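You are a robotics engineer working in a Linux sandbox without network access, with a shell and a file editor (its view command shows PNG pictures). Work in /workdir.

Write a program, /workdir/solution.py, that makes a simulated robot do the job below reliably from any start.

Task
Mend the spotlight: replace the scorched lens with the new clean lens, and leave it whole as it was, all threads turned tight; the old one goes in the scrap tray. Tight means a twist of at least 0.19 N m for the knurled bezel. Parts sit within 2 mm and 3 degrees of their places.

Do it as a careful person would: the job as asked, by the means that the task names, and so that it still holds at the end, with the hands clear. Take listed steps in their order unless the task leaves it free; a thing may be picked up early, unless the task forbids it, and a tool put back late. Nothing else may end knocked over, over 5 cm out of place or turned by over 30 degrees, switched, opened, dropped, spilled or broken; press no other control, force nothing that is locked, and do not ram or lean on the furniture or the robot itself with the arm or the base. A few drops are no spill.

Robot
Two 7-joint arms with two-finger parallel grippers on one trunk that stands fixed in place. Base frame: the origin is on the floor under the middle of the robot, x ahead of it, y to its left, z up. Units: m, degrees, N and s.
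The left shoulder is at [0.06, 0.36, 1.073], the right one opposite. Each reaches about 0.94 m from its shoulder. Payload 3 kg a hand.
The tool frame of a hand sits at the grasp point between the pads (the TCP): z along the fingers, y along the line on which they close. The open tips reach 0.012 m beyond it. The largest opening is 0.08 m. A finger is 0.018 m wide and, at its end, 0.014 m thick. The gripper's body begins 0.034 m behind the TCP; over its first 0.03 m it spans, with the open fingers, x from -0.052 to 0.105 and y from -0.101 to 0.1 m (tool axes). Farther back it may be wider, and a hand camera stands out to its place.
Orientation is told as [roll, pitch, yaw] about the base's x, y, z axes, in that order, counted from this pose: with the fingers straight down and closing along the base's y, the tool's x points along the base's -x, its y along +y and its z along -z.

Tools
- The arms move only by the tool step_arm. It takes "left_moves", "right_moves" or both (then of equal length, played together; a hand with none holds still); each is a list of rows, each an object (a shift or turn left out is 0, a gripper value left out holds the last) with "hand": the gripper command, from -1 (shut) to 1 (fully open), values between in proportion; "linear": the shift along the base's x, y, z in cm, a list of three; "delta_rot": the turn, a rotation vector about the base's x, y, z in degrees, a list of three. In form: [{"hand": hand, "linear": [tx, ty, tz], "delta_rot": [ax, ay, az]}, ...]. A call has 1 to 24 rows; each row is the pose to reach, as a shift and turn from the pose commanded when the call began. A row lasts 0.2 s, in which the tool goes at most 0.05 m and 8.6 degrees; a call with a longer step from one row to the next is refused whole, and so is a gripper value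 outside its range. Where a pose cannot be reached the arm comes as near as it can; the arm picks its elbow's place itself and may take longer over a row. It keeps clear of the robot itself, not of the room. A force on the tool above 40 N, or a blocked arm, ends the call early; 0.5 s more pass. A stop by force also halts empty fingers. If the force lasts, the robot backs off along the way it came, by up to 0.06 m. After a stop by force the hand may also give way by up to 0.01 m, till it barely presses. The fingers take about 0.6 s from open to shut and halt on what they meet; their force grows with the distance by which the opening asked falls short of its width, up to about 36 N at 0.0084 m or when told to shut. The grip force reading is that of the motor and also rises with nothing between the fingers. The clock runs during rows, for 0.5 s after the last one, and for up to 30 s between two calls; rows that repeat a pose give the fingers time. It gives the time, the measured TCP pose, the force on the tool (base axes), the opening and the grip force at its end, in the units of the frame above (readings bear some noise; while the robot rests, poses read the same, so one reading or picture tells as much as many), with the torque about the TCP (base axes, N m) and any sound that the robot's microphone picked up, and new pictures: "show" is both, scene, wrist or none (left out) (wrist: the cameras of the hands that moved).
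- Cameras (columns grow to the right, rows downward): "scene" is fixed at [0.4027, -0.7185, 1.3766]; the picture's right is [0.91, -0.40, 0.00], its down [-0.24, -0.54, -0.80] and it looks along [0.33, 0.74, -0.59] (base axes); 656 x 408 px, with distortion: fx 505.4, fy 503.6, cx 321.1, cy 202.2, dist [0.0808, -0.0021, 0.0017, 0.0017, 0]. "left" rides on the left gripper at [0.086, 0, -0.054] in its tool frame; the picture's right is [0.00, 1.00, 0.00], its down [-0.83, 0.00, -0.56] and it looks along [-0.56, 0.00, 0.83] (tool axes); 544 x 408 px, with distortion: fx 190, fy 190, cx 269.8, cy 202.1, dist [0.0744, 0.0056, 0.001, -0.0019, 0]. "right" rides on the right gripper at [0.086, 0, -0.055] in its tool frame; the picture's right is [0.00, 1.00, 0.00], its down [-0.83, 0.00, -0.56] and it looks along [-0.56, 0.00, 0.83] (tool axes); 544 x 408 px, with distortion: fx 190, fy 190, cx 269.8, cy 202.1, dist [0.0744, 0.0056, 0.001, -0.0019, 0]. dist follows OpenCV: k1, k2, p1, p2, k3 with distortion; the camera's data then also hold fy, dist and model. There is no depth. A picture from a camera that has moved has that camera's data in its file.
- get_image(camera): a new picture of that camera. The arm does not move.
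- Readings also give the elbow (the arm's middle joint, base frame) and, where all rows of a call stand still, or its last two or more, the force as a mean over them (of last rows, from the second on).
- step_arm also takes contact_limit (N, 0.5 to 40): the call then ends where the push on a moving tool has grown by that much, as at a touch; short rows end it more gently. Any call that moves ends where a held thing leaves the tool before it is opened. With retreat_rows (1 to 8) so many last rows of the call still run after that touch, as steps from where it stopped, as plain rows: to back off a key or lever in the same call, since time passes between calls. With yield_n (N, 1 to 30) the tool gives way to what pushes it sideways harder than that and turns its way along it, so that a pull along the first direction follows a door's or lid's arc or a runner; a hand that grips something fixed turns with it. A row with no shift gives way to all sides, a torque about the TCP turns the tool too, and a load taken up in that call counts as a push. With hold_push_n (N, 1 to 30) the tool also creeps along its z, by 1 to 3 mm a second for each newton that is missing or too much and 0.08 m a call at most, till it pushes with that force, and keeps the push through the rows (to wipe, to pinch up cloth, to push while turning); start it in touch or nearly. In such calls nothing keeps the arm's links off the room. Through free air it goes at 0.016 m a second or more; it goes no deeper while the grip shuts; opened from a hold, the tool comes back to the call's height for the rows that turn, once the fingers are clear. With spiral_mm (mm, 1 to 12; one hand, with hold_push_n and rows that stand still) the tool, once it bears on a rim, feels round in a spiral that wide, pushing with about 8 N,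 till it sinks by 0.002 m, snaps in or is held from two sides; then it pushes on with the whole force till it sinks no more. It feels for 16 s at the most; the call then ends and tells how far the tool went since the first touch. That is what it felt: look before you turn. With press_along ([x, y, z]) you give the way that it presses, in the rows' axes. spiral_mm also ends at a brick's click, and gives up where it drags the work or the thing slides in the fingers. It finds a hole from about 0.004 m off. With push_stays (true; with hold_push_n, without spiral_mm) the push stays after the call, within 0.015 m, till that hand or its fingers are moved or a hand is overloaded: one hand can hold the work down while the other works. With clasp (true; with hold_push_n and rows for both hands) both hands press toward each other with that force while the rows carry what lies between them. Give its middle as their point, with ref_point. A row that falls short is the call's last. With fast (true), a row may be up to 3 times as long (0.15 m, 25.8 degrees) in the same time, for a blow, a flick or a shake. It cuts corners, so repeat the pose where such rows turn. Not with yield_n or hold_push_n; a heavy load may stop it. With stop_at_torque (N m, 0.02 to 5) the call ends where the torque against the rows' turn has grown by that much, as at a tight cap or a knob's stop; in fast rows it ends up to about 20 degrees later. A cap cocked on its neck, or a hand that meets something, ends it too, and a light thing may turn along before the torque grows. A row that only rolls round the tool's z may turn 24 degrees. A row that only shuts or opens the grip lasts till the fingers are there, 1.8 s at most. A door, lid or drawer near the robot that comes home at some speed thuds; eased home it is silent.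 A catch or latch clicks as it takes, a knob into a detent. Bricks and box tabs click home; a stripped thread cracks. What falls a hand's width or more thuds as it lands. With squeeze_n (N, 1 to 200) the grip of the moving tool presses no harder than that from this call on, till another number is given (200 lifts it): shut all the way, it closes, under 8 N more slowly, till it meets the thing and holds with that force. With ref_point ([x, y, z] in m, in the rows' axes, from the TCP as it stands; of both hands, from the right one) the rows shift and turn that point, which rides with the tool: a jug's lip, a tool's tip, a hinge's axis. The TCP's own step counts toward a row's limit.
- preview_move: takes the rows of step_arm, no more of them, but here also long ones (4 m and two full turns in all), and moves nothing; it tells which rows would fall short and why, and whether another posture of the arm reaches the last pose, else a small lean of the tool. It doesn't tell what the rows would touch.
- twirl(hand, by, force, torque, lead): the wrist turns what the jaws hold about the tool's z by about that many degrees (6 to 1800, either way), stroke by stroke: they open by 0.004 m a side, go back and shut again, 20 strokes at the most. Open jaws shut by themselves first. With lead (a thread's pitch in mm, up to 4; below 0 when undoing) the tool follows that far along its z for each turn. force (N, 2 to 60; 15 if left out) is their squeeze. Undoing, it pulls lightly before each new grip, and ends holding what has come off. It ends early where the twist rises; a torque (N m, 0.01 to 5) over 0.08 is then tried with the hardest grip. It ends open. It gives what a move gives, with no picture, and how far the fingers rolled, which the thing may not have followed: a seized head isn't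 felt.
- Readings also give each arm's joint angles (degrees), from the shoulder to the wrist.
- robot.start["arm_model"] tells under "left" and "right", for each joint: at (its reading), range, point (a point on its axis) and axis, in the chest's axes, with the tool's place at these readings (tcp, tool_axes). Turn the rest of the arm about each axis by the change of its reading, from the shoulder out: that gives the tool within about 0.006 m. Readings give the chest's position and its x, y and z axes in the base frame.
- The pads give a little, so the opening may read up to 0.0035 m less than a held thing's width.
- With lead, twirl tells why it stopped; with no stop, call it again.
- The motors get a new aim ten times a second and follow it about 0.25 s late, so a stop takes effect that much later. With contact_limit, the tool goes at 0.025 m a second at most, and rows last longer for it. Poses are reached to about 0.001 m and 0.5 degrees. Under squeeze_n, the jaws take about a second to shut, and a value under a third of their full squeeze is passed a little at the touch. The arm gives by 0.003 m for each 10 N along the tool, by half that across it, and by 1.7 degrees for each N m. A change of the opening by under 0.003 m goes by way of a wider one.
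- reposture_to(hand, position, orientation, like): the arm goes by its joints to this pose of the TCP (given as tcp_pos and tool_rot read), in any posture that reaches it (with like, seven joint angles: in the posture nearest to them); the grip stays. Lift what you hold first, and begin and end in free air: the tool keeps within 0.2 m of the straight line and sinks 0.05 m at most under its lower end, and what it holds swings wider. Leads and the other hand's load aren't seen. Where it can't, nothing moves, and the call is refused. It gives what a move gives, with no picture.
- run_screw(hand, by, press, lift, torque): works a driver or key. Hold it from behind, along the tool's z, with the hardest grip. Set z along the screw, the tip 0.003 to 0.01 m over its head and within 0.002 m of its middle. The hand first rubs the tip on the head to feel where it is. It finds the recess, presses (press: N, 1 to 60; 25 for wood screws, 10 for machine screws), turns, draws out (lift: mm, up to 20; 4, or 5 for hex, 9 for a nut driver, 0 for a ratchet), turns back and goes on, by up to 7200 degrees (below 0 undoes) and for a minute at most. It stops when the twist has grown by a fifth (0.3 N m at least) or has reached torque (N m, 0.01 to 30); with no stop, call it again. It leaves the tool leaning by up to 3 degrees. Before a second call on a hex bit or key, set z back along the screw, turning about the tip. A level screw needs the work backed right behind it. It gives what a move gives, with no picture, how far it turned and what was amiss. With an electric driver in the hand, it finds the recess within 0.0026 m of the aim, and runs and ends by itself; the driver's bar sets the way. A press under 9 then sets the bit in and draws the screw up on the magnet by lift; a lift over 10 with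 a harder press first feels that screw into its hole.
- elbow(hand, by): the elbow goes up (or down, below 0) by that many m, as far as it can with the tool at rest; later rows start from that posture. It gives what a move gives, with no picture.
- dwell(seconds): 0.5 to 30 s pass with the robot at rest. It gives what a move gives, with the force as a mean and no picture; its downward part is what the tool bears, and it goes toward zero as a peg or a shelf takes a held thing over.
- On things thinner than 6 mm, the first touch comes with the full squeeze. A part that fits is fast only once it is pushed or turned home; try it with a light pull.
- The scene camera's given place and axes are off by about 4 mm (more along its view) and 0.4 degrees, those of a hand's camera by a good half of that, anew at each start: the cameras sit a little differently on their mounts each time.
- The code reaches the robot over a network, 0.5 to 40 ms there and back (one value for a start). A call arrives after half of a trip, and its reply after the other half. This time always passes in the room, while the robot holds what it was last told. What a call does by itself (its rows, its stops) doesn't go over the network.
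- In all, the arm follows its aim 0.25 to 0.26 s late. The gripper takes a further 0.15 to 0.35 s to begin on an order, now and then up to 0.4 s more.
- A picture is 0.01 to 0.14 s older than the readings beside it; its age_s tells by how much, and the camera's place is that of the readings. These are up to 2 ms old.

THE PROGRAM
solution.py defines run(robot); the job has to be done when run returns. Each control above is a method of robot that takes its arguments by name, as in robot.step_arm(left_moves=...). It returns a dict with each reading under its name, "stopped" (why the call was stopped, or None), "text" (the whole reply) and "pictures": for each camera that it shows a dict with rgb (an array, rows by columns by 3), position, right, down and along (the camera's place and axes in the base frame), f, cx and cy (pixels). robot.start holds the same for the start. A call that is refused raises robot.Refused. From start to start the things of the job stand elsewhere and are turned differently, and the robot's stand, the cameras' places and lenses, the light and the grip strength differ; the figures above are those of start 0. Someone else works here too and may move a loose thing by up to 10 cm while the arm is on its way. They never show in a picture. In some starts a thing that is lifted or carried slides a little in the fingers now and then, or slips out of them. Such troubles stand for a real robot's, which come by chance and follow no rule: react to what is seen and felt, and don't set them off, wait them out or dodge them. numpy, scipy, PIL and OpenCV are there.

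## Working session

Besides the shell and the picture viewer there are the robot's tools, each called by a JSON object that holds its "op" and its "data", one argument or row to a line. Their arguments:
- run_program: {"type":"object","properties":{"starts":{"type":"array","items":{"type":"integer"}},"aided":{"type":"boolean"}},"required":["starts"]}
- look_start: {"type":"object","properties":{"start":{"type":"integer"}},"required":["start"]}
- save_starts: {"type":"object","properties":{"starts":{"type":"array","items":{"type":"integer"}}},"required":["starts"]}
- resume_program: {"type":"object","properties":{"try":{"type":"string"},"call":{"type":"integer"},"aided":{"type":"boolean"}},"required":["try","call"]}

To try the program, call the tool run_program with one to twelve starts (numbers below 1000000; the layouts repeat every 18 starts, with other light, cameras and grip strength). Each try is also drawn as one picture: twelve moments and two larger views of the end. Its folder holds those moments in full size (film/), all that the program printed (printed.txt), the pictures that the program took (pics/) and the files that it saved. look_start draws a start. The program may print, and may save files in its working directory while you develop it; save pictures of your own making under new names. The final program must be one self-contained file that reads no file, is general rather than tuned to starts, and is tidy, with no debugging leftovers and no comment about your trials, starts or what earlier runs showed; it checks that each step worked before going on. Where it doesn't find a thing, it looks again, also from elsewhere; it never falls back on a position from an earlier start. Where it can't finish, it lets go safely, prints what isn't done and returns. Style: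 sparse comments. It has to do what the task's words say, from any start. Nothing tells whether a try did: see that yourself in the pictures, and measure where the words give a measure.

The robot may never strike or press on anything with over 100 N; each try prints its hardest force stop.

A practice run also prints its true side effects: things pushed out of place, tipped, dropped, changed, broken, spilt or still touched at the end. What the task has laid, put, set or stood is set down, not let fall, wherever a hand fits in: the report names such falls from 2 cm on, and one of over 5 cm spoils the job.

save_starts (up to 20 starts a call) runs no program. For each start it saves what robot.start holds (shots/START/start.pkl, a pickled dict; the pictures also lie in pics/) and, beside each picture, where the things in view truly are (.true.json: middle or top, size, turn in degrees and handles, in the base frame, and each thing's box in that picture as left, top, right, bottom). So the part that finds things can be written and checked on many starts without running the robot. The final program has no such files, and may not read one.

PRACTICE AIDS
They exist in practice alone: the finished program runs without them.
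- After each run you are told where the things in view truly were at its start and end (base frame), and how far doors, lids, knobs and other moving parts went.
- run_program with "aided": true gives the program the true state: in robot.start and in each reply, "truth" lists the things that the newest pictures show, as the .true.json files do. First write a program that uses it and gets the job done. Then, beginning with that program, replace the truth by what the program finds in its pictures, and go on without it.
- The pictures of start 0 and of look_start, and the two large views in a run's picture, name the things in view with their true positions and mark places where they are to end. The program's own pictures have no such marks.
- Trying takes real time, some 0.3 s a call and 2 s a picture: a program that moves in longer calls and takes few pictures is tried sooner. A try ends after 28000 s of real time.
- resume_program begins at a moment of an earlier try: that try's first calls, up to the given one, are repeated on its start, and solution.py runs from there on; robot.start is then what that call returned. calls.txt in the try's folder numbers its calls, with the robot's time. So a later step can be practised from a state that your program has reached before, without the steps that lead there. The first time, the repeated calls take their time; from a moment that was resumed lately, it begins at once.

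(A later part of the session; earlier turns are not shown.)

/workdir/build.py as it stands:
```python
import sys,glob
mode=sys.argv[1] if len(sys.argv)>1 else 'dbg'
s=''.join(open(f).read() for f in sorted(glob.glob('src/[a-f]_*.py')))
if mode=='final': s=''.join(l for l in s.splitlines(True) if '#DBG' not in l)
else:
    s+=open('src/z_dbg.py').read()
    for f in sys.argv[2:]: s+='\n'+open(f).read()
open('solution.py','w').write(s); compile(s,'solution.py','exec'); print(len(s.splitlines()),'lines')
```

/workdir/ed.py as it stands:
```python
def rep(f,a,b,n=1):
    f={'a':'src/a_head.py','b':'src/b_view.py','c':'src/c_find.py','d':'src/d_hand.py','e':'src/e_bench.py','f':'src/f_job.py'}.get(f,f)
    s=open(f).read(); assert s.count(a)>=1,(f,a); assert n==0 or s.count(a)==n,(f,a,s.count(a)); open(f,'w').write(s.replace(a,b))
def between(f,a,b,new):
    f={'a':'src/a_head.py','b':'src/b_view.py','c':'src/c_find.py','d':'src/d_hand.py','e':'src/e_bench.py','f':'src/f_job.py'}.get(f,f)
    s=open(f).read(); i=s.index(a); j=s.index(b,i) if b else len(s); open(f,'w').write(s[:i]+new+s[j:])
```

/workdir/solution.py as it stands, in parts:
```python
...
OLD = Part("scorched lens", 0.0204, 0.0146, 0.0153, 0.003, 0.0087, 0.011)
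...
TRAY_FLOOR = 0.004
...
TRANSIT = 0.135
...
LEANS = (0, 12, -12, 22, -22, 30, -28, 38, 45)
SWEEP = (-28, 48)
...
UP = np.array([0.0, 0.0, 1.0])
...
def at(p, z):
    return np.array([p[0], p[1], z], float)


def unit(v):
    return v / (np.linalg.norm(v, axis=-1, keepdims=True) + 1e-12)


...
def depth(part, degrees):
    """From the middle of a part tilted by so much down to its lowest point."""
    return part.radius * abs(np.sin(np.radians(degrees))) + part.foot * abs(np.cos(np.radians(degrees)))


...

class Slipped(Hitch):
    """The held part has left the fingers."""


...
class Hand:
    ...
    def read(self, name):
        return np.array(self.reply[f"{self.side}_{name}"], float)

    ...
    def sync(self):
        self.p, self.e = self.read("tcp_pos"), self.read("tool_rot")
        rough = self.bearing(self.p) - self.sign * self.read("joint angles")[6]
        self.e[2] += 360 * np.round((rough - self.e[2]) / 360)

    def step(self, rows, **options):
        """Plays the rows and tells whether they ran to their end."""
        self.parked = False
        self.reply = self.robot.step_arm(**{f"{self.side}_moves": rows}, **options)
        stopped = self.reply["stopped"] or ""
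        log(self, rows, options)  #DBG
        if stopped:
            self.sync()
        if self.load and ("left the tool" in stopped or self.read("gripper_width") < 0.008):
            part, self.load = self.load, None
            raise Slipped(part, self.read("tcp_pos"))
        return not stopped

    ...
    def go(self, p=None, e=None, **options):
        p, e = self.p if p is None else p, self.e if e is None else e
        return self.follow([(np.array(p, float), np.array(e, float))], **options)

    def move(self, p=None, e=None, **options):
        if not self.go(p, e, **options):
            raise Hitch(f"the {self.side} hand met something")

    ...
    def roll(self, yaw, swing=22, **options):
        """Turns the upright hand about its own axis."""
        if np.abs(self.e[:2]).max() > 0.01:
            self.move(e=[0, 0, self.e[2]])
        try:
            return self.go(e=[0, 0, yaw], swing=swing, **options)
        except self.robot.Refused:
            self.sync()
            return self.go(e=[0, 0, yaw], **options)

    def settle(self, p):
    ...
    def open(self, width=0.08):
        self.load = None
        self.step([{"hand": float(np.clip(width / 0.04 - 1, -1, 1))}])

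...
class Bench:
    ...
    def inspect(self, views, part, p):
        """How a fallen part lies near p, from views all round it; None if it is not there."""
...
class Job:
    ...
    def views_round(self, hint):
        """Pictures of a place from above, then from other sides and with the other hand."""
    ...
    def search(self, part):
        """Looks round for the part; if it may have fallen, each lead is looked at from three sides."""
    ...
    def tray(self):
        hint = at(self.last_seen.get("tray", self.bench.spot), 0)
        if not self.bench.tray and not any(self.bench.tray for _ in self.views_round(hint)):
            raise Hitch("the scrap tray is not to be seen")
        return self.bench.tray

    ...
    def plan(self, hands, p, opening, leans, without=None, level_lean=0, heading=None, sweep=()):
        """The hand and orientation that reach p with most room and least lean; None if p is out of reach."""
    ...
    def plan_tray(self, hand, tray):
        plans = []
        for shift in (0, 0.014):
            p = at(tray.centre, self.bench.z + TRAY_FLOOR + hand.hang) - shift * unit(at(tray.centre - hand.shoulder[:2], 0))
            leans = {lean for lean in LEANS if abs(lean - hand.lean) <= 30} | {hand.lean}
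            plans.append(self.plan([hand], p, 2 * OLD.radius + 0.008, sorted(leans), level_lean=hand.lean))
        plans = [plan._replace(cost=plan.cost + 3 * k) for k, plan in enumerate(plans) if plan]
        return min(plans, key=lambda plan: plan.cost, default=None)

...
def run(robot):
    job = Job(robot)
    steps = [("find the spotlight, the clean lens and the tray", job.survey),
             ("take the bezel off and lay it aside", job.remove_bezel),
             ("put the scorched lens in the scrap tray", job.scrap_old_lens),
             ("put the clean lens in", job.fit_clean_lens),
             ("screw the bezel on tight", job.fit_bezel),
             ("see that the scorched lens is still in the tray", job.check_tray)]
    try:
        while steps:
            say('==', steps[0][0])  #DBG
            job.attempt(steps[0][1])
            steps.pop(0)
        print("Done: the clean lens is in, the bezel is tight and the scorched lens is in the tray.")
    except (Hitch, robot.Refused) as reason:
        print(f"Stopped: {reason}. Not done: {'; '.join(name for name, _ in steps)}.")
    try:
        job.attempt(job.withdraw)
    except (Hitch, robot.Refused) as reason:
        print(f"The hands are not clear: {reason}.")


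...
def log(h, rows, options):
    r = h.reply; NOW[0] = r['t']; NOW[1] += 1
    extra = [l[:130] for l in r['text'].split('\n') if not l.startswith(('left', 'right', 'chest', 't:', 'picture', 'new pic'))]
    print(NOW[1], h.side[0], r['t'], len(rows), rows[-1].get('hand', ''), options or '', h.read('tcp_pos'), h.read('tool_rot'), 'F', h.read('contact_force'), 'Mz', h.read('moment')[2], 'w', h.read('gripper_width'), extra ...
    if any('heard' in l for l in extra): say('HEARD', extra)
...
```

```bash
cd /workdir && awk '$1>=105 && $1<=132' runs/034_start130/moves.txt | grep -v "^ \|^==\|^HITCH" | cut -c1-150; grep -n "tray\|cand scorched" runs/034_start130/log.txt | cut -c1-150 | head -20
```

```text
105 l 158.4 2  {'show': 'wrist'} [0.8744 0.0864 0.8076] [  -0.1   29.8 -169. ] F [-0.3  0.2  0.7] Mz 0.01 w 0.063 
106 l 159.2 1   [0.8756 0.0855 0.807 ] [  -0.1   29.8 -169. ] F [ 0.  -0.1  0.5] Mz -0.02 w 0.063 
107 l 159.9 1   [0.8756 0.0853 0.8079] [  -0.1   29.8 -169. ] F [-0.5  0.1  0.7] Mz 0.04 w 0.063 
108 l 162.5 10  {'contact_limit': 4} [0.8758 0.0848 0.7629] [  -0.1   29.8 -168.9] F [ 0.2 -0.5  0.1] Mz -0.02 w 0.063 
109 l 163.2 1   [0.8758 0.085  0.7629] [  -0.1   29.8 -169. ] F [ 0.3  0.3 -1.2] Mz -0.04 w 0.063 
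110 l 164.7 1 -1 {'squeeze_n': 25} [0.8758 0.0849 0.763 ] [  -0.1   29.8 -169. ] F [-0.4  0.   1. ] Mz 0.02 w 0.0405 
111 l 169.2 17   [ 0.6666 -0.0566  0.7924] [   0.2   30.  -164.3] F [ 0.1 -0.4 -0.9] Mz 0.02 w 0.0405 
112 l 170.1 2  {'show': 'wrist'} [ 0.6662 -0.057   0.7927] [   0.1   29.9 -164.4] F [-0.6 -0.3 -0.5] Mz 0.03 w 0.0405 
113 l 171.3 3  {'contact_limit': 4} [ 0.6647 -0.0563  0.7805] [   0.1   29.9 -164.4] F [ 0.1 -0.2  0. ] Mz 0.0 w 0.0405 
114 l 174.3 24  {'contact_limit': 3} [ 0.6655 -0.0554  0.7653] [   0.1   29.9 -164.4] F [-0.2  0.3  0.1] Mz -0.03 w 0.0405 ["stopped in row 12 (left h
115 l 175.4 1 0.42000000000000015  [ 0.6655 -0.0554  0.7653] [   0.1   29.9 -164.4] F [-0.1 -0.1  0.5] Mz -0.01 w 0.0566 
116 l 176.6 3   [ 0.665  -0.056   0.8095] [   0.1   29.9 -164.5] F [0.9 0.3 0.3] Mz -0.03 w 0.0566 
117 l 177.5 2  {'show': 'wrist'} [ 0.6653 -0.056   0.8099] [   0.1   29.9 -164.4] F [-0.4  0.4 -0.2] Mz 0.03 w 0.0566 
118 l 178.9 3   [ 0.6639 -0.0537  0.8747] [   0.1   29.9 -164.4] F [-0.4  0.4  0.3] Mz 0.01 w 0.0566 
119 l 183.8 22   [0.4175 0.4498 1.053 ] [-0.2  0.   0. ] F [-0.2 -0.1 -0.4] Mz 0.0 w 0.0566 
120 r 187.7 13   [ 0.6674 -0.0536  0.8776] [-0.1  0.  27.2] F [ 0.1 -0.2 -0.5] Mz -0.02 w 0.0486 
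121 r 189.6 1 0.5699999999999998  [ 0.6678 -0.0524  0.877 ] [-0.2  0.  27.1] F [ 0.7 -0.5 -0.1] Mz 0.0 w 0.0629 
122 r 190.5 2  {'show': 'wrist'} [ 0.6678 -0.0523  0.877 ] [-0.2  0.  27.2] F [ 0.3 -0.7  0.5] Mz 0.01 w 0.0629 
123 r 191.4 1   [ 0.6691 -0.0544  0.8758] [-0.1  0.  27.2] F [ 0.3 -0.4  0.1] Mz 0.01 w 0.0629 
124 r 194.9 15  {'contact_limit': 4} [ 0.6688 -0.0529  0.8044] [-0.2  0.  27.1] F [ 0.4 -0.1  0.2] Mz -0.02 w 0.0629 
125 r 195.8 2  {'show': 'wrist'} [ 0.6687 -0.0526  0.8044] [-0.2  0.  27.2] F [-0.5 -0.6  0. ] Mz 0.03 w 0.0629 
126 r 196.7 1   [ 0.6683 -0.0513  0.8043] [-0.2  0.  27.2] F [-0.1  0.1  0. ] Mz 0.02 w 0.0629 
127 r 197.4 1   [ 0.6677 -0.0539  0.8044] [-0.2  0.  27.1] F [-0.8  0.1 -0.3] Mz -0.01 w 0.0629 
128 r 199.9 10  {'contact_limit': 4} [ 0.6674 -0.0543  0.7591] [-0.1  0.  27.2] F [-0.2 -0.3  0.2] Mz 0.0 w 0.0629 
129 r 200.6 1   [ 0.6675 -0.0545  0.7593] [-0.2  0.  27.2] F [ 0.8 -0.9 -0.7] Mz 0.01 w 0.0629 
130 r 201.4 1   [ 0.6675 -0.0535  0.7596] [-0.2  0.  27.2] F [-0.4  0.2  0.7] Mz 0.02 w 0.0629 
131 r 202.9 1 -1 {'squeeze_n': 25} [ 0.6681 -0.0535  0.7593] [-0.2  0.1 27.2] F [ 0.  -0.3  0.3] Mz -0.02 w 0.0408 
132 r 205.4 9   [ 0.7646 -0.0091  0.8744] [-0.2  0.1 27.2] F [-0.6  0.6 -1.4] Mz 0.01 w 0.0408 
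1:[0 0] == find the spotlight, the clean lens and the tray
9:[77 114.4] == put the scorched lens in the scrap tray
11:[86 124.7]    plan tray (5, 'right', array([ 0.6925, -0.18  ,  0.7636]), array([  0.    ,   0.    , 185.8856]))
12:[93 136.9]       cand scorched lens [ 0.75 -0.18] 0.34 0.06 0.46
13:[93 136.9]       cand scorched lens [ 0.6925 -0.1809  0.7641] 0.08 0.43 1.74
43:[231 337.9] == see that the scorched lens is still in the tray
44:[234 341.9]       cand scorched lens [ 0.695 -0.18 ] 0.86 0.55 2.76
45:[234 341.9]       cand scorched lens [0.8175 0.2225] 0.5 0.12 0.39
46:[234 341.9]       cand scorched lens [ 0.7925 -0.3175] 0.32 0.1 0.53
47:[234 341.9]       cand scorched lens [ 0.6923 -0.1818  0.7526] 0.78 0.55 2.69
```

View /workdir/runs/034_start130/film.png

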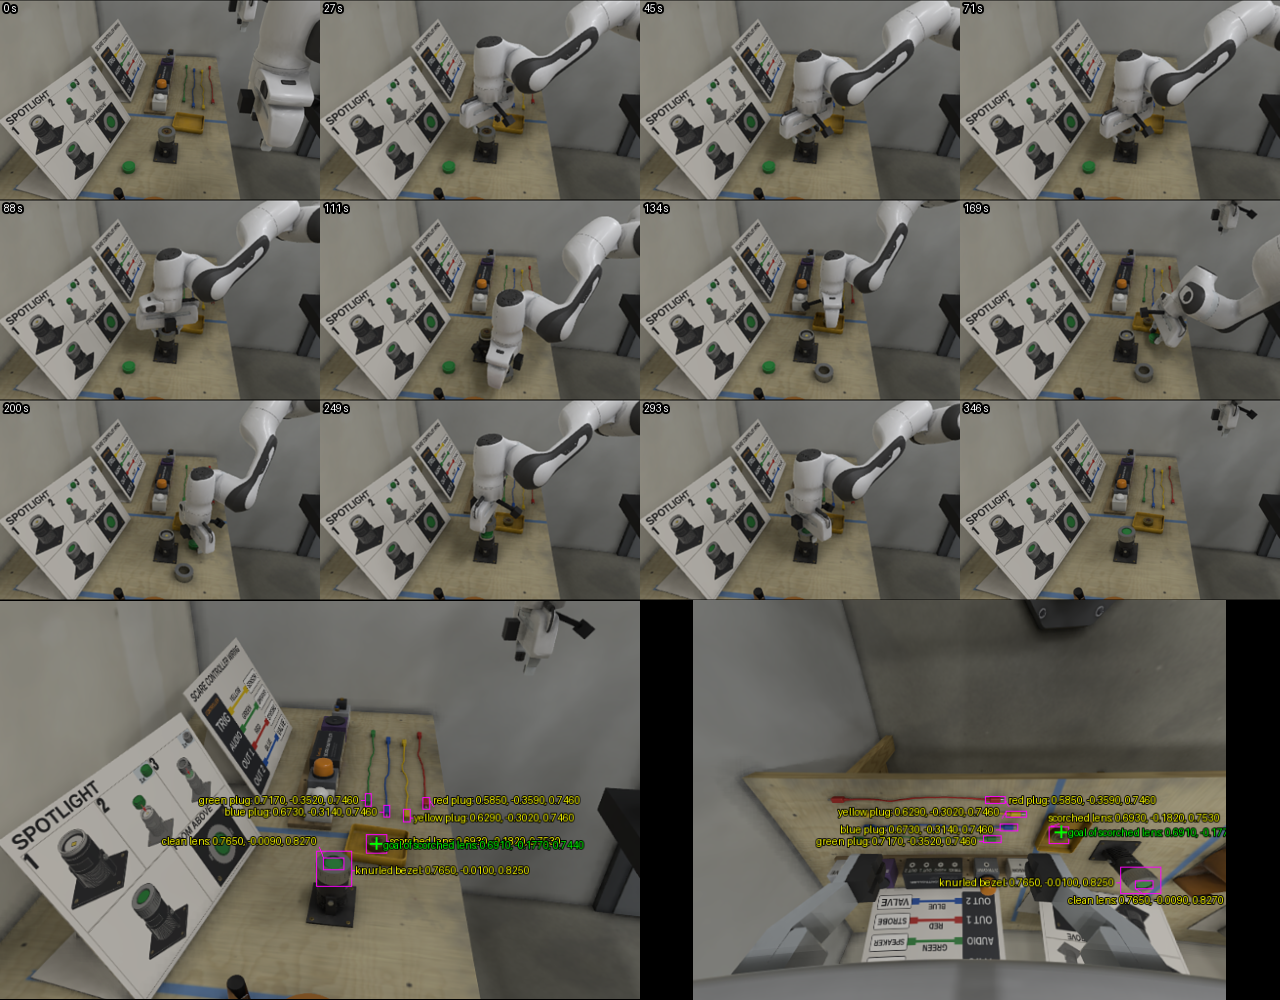

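```bash
cd /workdir && python - <<'E'
from ed import *
rep('a','''class Slipped(Hitch):
''','''class Refusal(Hitch):
    """The robot would not take a move."""


class Slipped(Hitch):
''')
rep('d','''        self.reply = self.robot.step_arm(**{f"{self.side}_moves": rows}, **options)
''','''        try:
            self.reply = self.robot.step_arm(**{f"{self.side}_moves": rows}, **options)
        except self.robot.Refused as refusal:
            self.sync()
            raise Refusal(f"the {self.side} arm refused a move: {refusal}") from refusal
''')
rep('d','''        except self.robot.Refused:
            self.sync()
            return self.go(e=[0, 0, yaw], **options)
''','''        except Refusal:
            return self.go(e=[0, 0, yaw], **options)
''')
rep('f','except (Hitch, robot.Refused) as reason:','except Hitch as reason:',2)
E
python build.py final; (python -m pyflakes solution.py || python -m flake8 --max-line-length 130 solution.py) 2>&1 | tail; python - <<'E'
import ast,re
s=open('/workdir/solution.py').read(); t=ast.parse(s)
names=[n.name for n in ast.walk(t) if isinstance(n,(ast.FunctionDef,ast.ClassDef))]
names+=[x.id for n in t.body if isinstance(n,ast.Assign) for tg in n.targets for x in ast.walk(tg) if isinstance(x,ast.Name)]
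print('used once:',[n for n in names if len(re.findall(r'\b'+n+r'\b',s))<2])
attrs=set(re.findall(r'self\.(\w+)',s)); print('attrs once:',[a for a in attrs if len(re.findall(r'\b'+a+r'\b',s))<2])
for f in ast.walk(t):
    if isinstance(f,ast.FunctionDef):
        st={x.id for x in ast.walk(f) if isinstance(x,ast.Name) and isinstance(x.ctx,ast.Store)}|{a.arg for a in f.args.args}
        ld={x.id for x in ast.walk(f) if isinstance(x,ast.Name) and isinstance(x.ctx,ast.Load)}
        u=st-ld-{'_','self'}
        if u: print('unused in',f.name,u)
print('long:',[(i+1,len(l)) for i,l in enumerate(s.splitlines()) if len(l)>120])
print([l for l in s.splitlines() if re.search(r'\bsay\(|\blog\(self|keep\(|DBG|truth|\bopen\([\'"]|pickle',l)])
print('\n'.join(l for l in s.splitlines() if '#' in l))
for m in re.finditer(r'\n\n\n\n|[^\n]\n\n(?=class |def |Pose|Plan)|[^\n]\n(?=class |def )',s): print('spacing at line',s[:m.end()].count('\n')+1)
E
```

```text
1204 lines
python3.13: No module named pyflakes
python3.13: No module named flake8
used once: ['run']
attrs once: []
long: [(370, 121), (379, 133), (640, 121), (683, 123), (702, 121), (759, 124), (879, 121), (938, 121), (1100, 125)]
[]
# Round parts: outer radius and height of the side, radius and rise of the circle on the top face,
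# and from the middle down to the foot and up to the TCP of a hand that holds it.
# Heights on the spotlight, above the bench.
    # Looking
    # Moving about
                # Fingers that point along the forearm leave the arm's posture unsteady.
    # Picking up and setting down
        # The picture tells little about depth; within that doubt, a slide along the fingers is the likeliest.
        # A push leaves the commanded pose off the measured one until the hand has moved freely.
    # The thread
            # A stop lets the wrist spring back, so the last of the twist is put on in small steps.
    # The steps
spacing at line 225
```

```bash
cd /workdir && for n in 370 379 640 683 702 759 879 938 1100; do sed -n ${n}p solution.py; done; sed -n 108,118p solution.py; echo ...; sed -n 220,228p solution.py
```

```text
        sights = [(view, view.turn @ (pose.centre - view.place)) for view, pose in zip(views, poses) if pose.score > 0.3]
                result += [(unit(expected) - unit(seen)) / 0.0015, [np.log(np.linalg.norm(expected) / np.linalg.norm(seen)) / 0.008]]
    return (cv2.dilate if margin > 0 else cv2.erode)(heights, cv2.getStructuringElement(cv2.MORPH_ELLIPSE, (size, size)))
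                p = at(hint, self.bench.z + (TRANSIT if hand.load else height)) - shift * unit(at(hint - hand.shoulder, 0))
                        pose = bench.inspect(list(itertools.islice(self.views_round(lead.centre), 3)), part, lead.centre)
            for yaw in np.linspace(low, high, 25) if heading is None else np.arange(low + (heading - low) % 180, high, 180):
            hand.move(place + UP * depth(part, start) + grip, [0, SWEEP[0], yaw], stride=0.005, swing=4, contact_limit=6)
        """Brings the load down, pushing and then feeling round where it stays high; whether it has sunk to its place."""
            p = at(tray.centre, self.bench.z + TRAY_FLOOR + hand.hang) - shift * unit(at(tray.centre - hand.shoulder[:2], 0))
    """The held part has left the fingers."""


def tones(rgb):
    """Redness, blueness and brightness on a log scale."""
    log = np.log(cv2.GaussianBlur(rgb.astype(np.float32), (0, 0), 0.8) + 8)
    return np.dstack([log[..., 0] - log[..., 1], log[..., 2] - log[..., 1], log[..., 1]])


def wood_hue(rgb):
    """The bench's hue in this camera; the gripper's grey along the picture's foot gives the colour cast."""
...
            lines.append((part.radius * flank + heights, axes + 0 * heights, (cos + 0 * heights)[..., 0] < 0.6))
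        offsets, along, shown = (np.concatenate(column, 1) for column in zip(*lines))
        marks, clear = self.edges(centres + offsets, along)
        return (shown * clear * marks).sum(-1) / np.maximum((shown * clear).sum(-1), 70)

Pose = namedtuple("Pose", "centre axis score")


class Tray(namedtuple("Tray", "centre turn")):
```

```bash
cd /workdir && python - <<'E'
from ed import *
rep('c','''        sights = [(view, view.turn @ (pose.centre - view.place)) for view, pose in zip(views, poses) if pose.score > 0.3]
''','''        sights = [(view, view.turn @ (pose.centre - view.place))
                  for view, pose in zip(views, poses) if pose.score > 0.3]
''')
rep('c','''                result += [(unit(expected) - unit(seen)) / 0.0015, [np.log(np.linalg.norm(expected) / np.linalg.norm(seen)) / 0.008]]
''','''                result += [(unit(expected) - unit(seen)) / 0.0015,
                           [np.log(np.linalg.norm(expected) / np.linalg.norm(seen)) / 0.008]]
''')
rep('e','''    return (cv2.dilate if margin > 0 else cv2.erode)(heights, cv2.getStructuringElement(cv2.MORPH_ELLIPSE, (size, size)))
''','''    kernel = cv2.getStructuringElement(cv2.MORPH_ELLIPSE, (size, size))
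    return cv2.dilate(heights, kernel) if margin > 0 else cv2.erode(heights, kernel)
''')
rep('f','''                p = at(hint, self.bench.z + (TRANSIT if hand.load else height)) - shift * unit(at(hint - hand.shoulder, 0))
''','''                p = at(hint, self.bench.z + (TRANSIT if hand.load else height))
                p -= shift * unit(at(hint - hand.shoulder, 0))
''')
rep('f','''                        pose = bench.inspect(list(itertools.islice(self.views_round(lead.centre), 3)), part, lead.centre)
''','''                        views = list(itertools.islice(self.views_round(lead.centre), 3))
                        pose = bench.inspect(views, part, lead.centre)
''')
rep('f','''            for yaw in np.linspace(low, high, 25) if heading is None else np.arange(low + (heading - low) % 180, high, 180):
''','''            yaws = np.linspace(low, high, 25) if heading is None else np.arange(low + (heading - low) % 180, high, 180)
            for yaw in yaws:
''')
rep('f','''            hand.move(place + UP * depth(part, start) + grip, [0, SWEEP[0], yaw], stride=0.005, swing=4, contact_limit=6)
''','''            hand.move(place + UP * depth(part, start) + grip, [0, SWEEP[0], yaw],
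                      stride=0.005, swing=4, contact_limit=6)
''')
rep('f','"""Brings the load down, pushing and then feeling round where it stays high; whether it has sunk to its place."""',
 '"""Brings the load down, pushing and then feeling round if it stays high; whether it has sunk home."""')
rep('f','''        plans = []
        for shift in (0, 0.014):
            p = at(tray.centre, self.bench.z + TRAY_FLOOR + hand.hang) - shift * unit(at(tray.centre - hand.shoulder[:2], 0))
            leans = {lean for lean in LEANS if abs(lean - hand.lean) <= 30} | {hand.lean}
            plans.append(self.plan([hand], p, 2 * OLD.radius + 0.008, sorted(leans), level_lean=hand.lean))
''','''        middle = at(tray.centre, self.bench.z + TRAY_FLOOR + hand.hang)
        outward = unit(at(middle - hand.shoulder, 0))
        leans = sorted({lean for lean in LEANS if abs(lean - hand.lean) <= 30} | {hand.lean})
        plans = [self.plan([hand], middle - shift * outward, 2 * OLD.radius + 0.008, leans, level_lean=hand.lean)
                 for shift in (0, 0.014)]
''')
s=open('src/c_find.py').read(); open('src/c_find.py','w').write('\n'+s)
E
python build.py final && awk 'length>120' solution.py | wc -l && sed -n 222,229p solution.py && sed -n '/def plan_tray/,/def in_tray/p' solution.py && tail -22 solution.py && mkdir -p keep/src_v7 && cp src/*.py keep/src_v7/ && cp solution.py keep/final_v7.py && python -c "import solution"
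```

```text
1212 lines
0
        marks, clear = self.edges(centres + offsets, along)
        return (shown * clear * marks).sum(-1) / np.maximum((shown * clear).sum(-1), 70)


Pose = namedtuple("Pose", "centre axis score")


class Tray(namedtuple("Tray", "centre turn")):
    def plan_tray(self, hand, tray):
        middle = at(tray.centre, self.bench.z + TRAY_FLOOR + hand.hang)
        outward = unit(at(middle - hand.shoulder, 0))
        leans = sorted({lean for lean in LEANS if abs(lean - hand.lean) <= 30} | {hand.lean})
        plans = [self.plan([hand], middle - shift * outward, 2 * OLD.radius + 0.008, leans, level_lean=hand.lean)
                 for shift in (0, 0.014)]
        plans = [plan._replace(cost=plan.cost + 3 * k) for k, plan in enumerate(plans) if plan]
        return min(plans, key=lambda plan: plan.cost, default=None)

    def in_tray(self, pose):
            self.park(hand)


def run(robot):
    job = Job(robot)
    steps = [("find the spotlight, the clean lens and the tray", job.survey),
             ("take the bezel off and lay it aside", job.remove_bezel),
             ("put the scorched lens in the scrap tray", job.scrap_old_lens),
             ("put the clean lens in", job.fit_clean_lens),
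             ("screw the bezel on tight", job.fit_bezel),
             ("see that the scorched lens is still in the tray", job.check_tray)]
    try:
        while steps:
            job.attempt(steps[0][1])
            steps.pop(0)
        print("Done: the clean lens is in, the bezel is tight and the scorched lens is in the tray.")
    except Hitch as reason:
        print(f"Stopped: {reason}. Not done: {'; '.join(name for name, _ in steps)}.")
    try:
        job.attempt(job.withdraw)
    except Hitch as reason:
        print(f"The hands are not clear: {reason}.")
```

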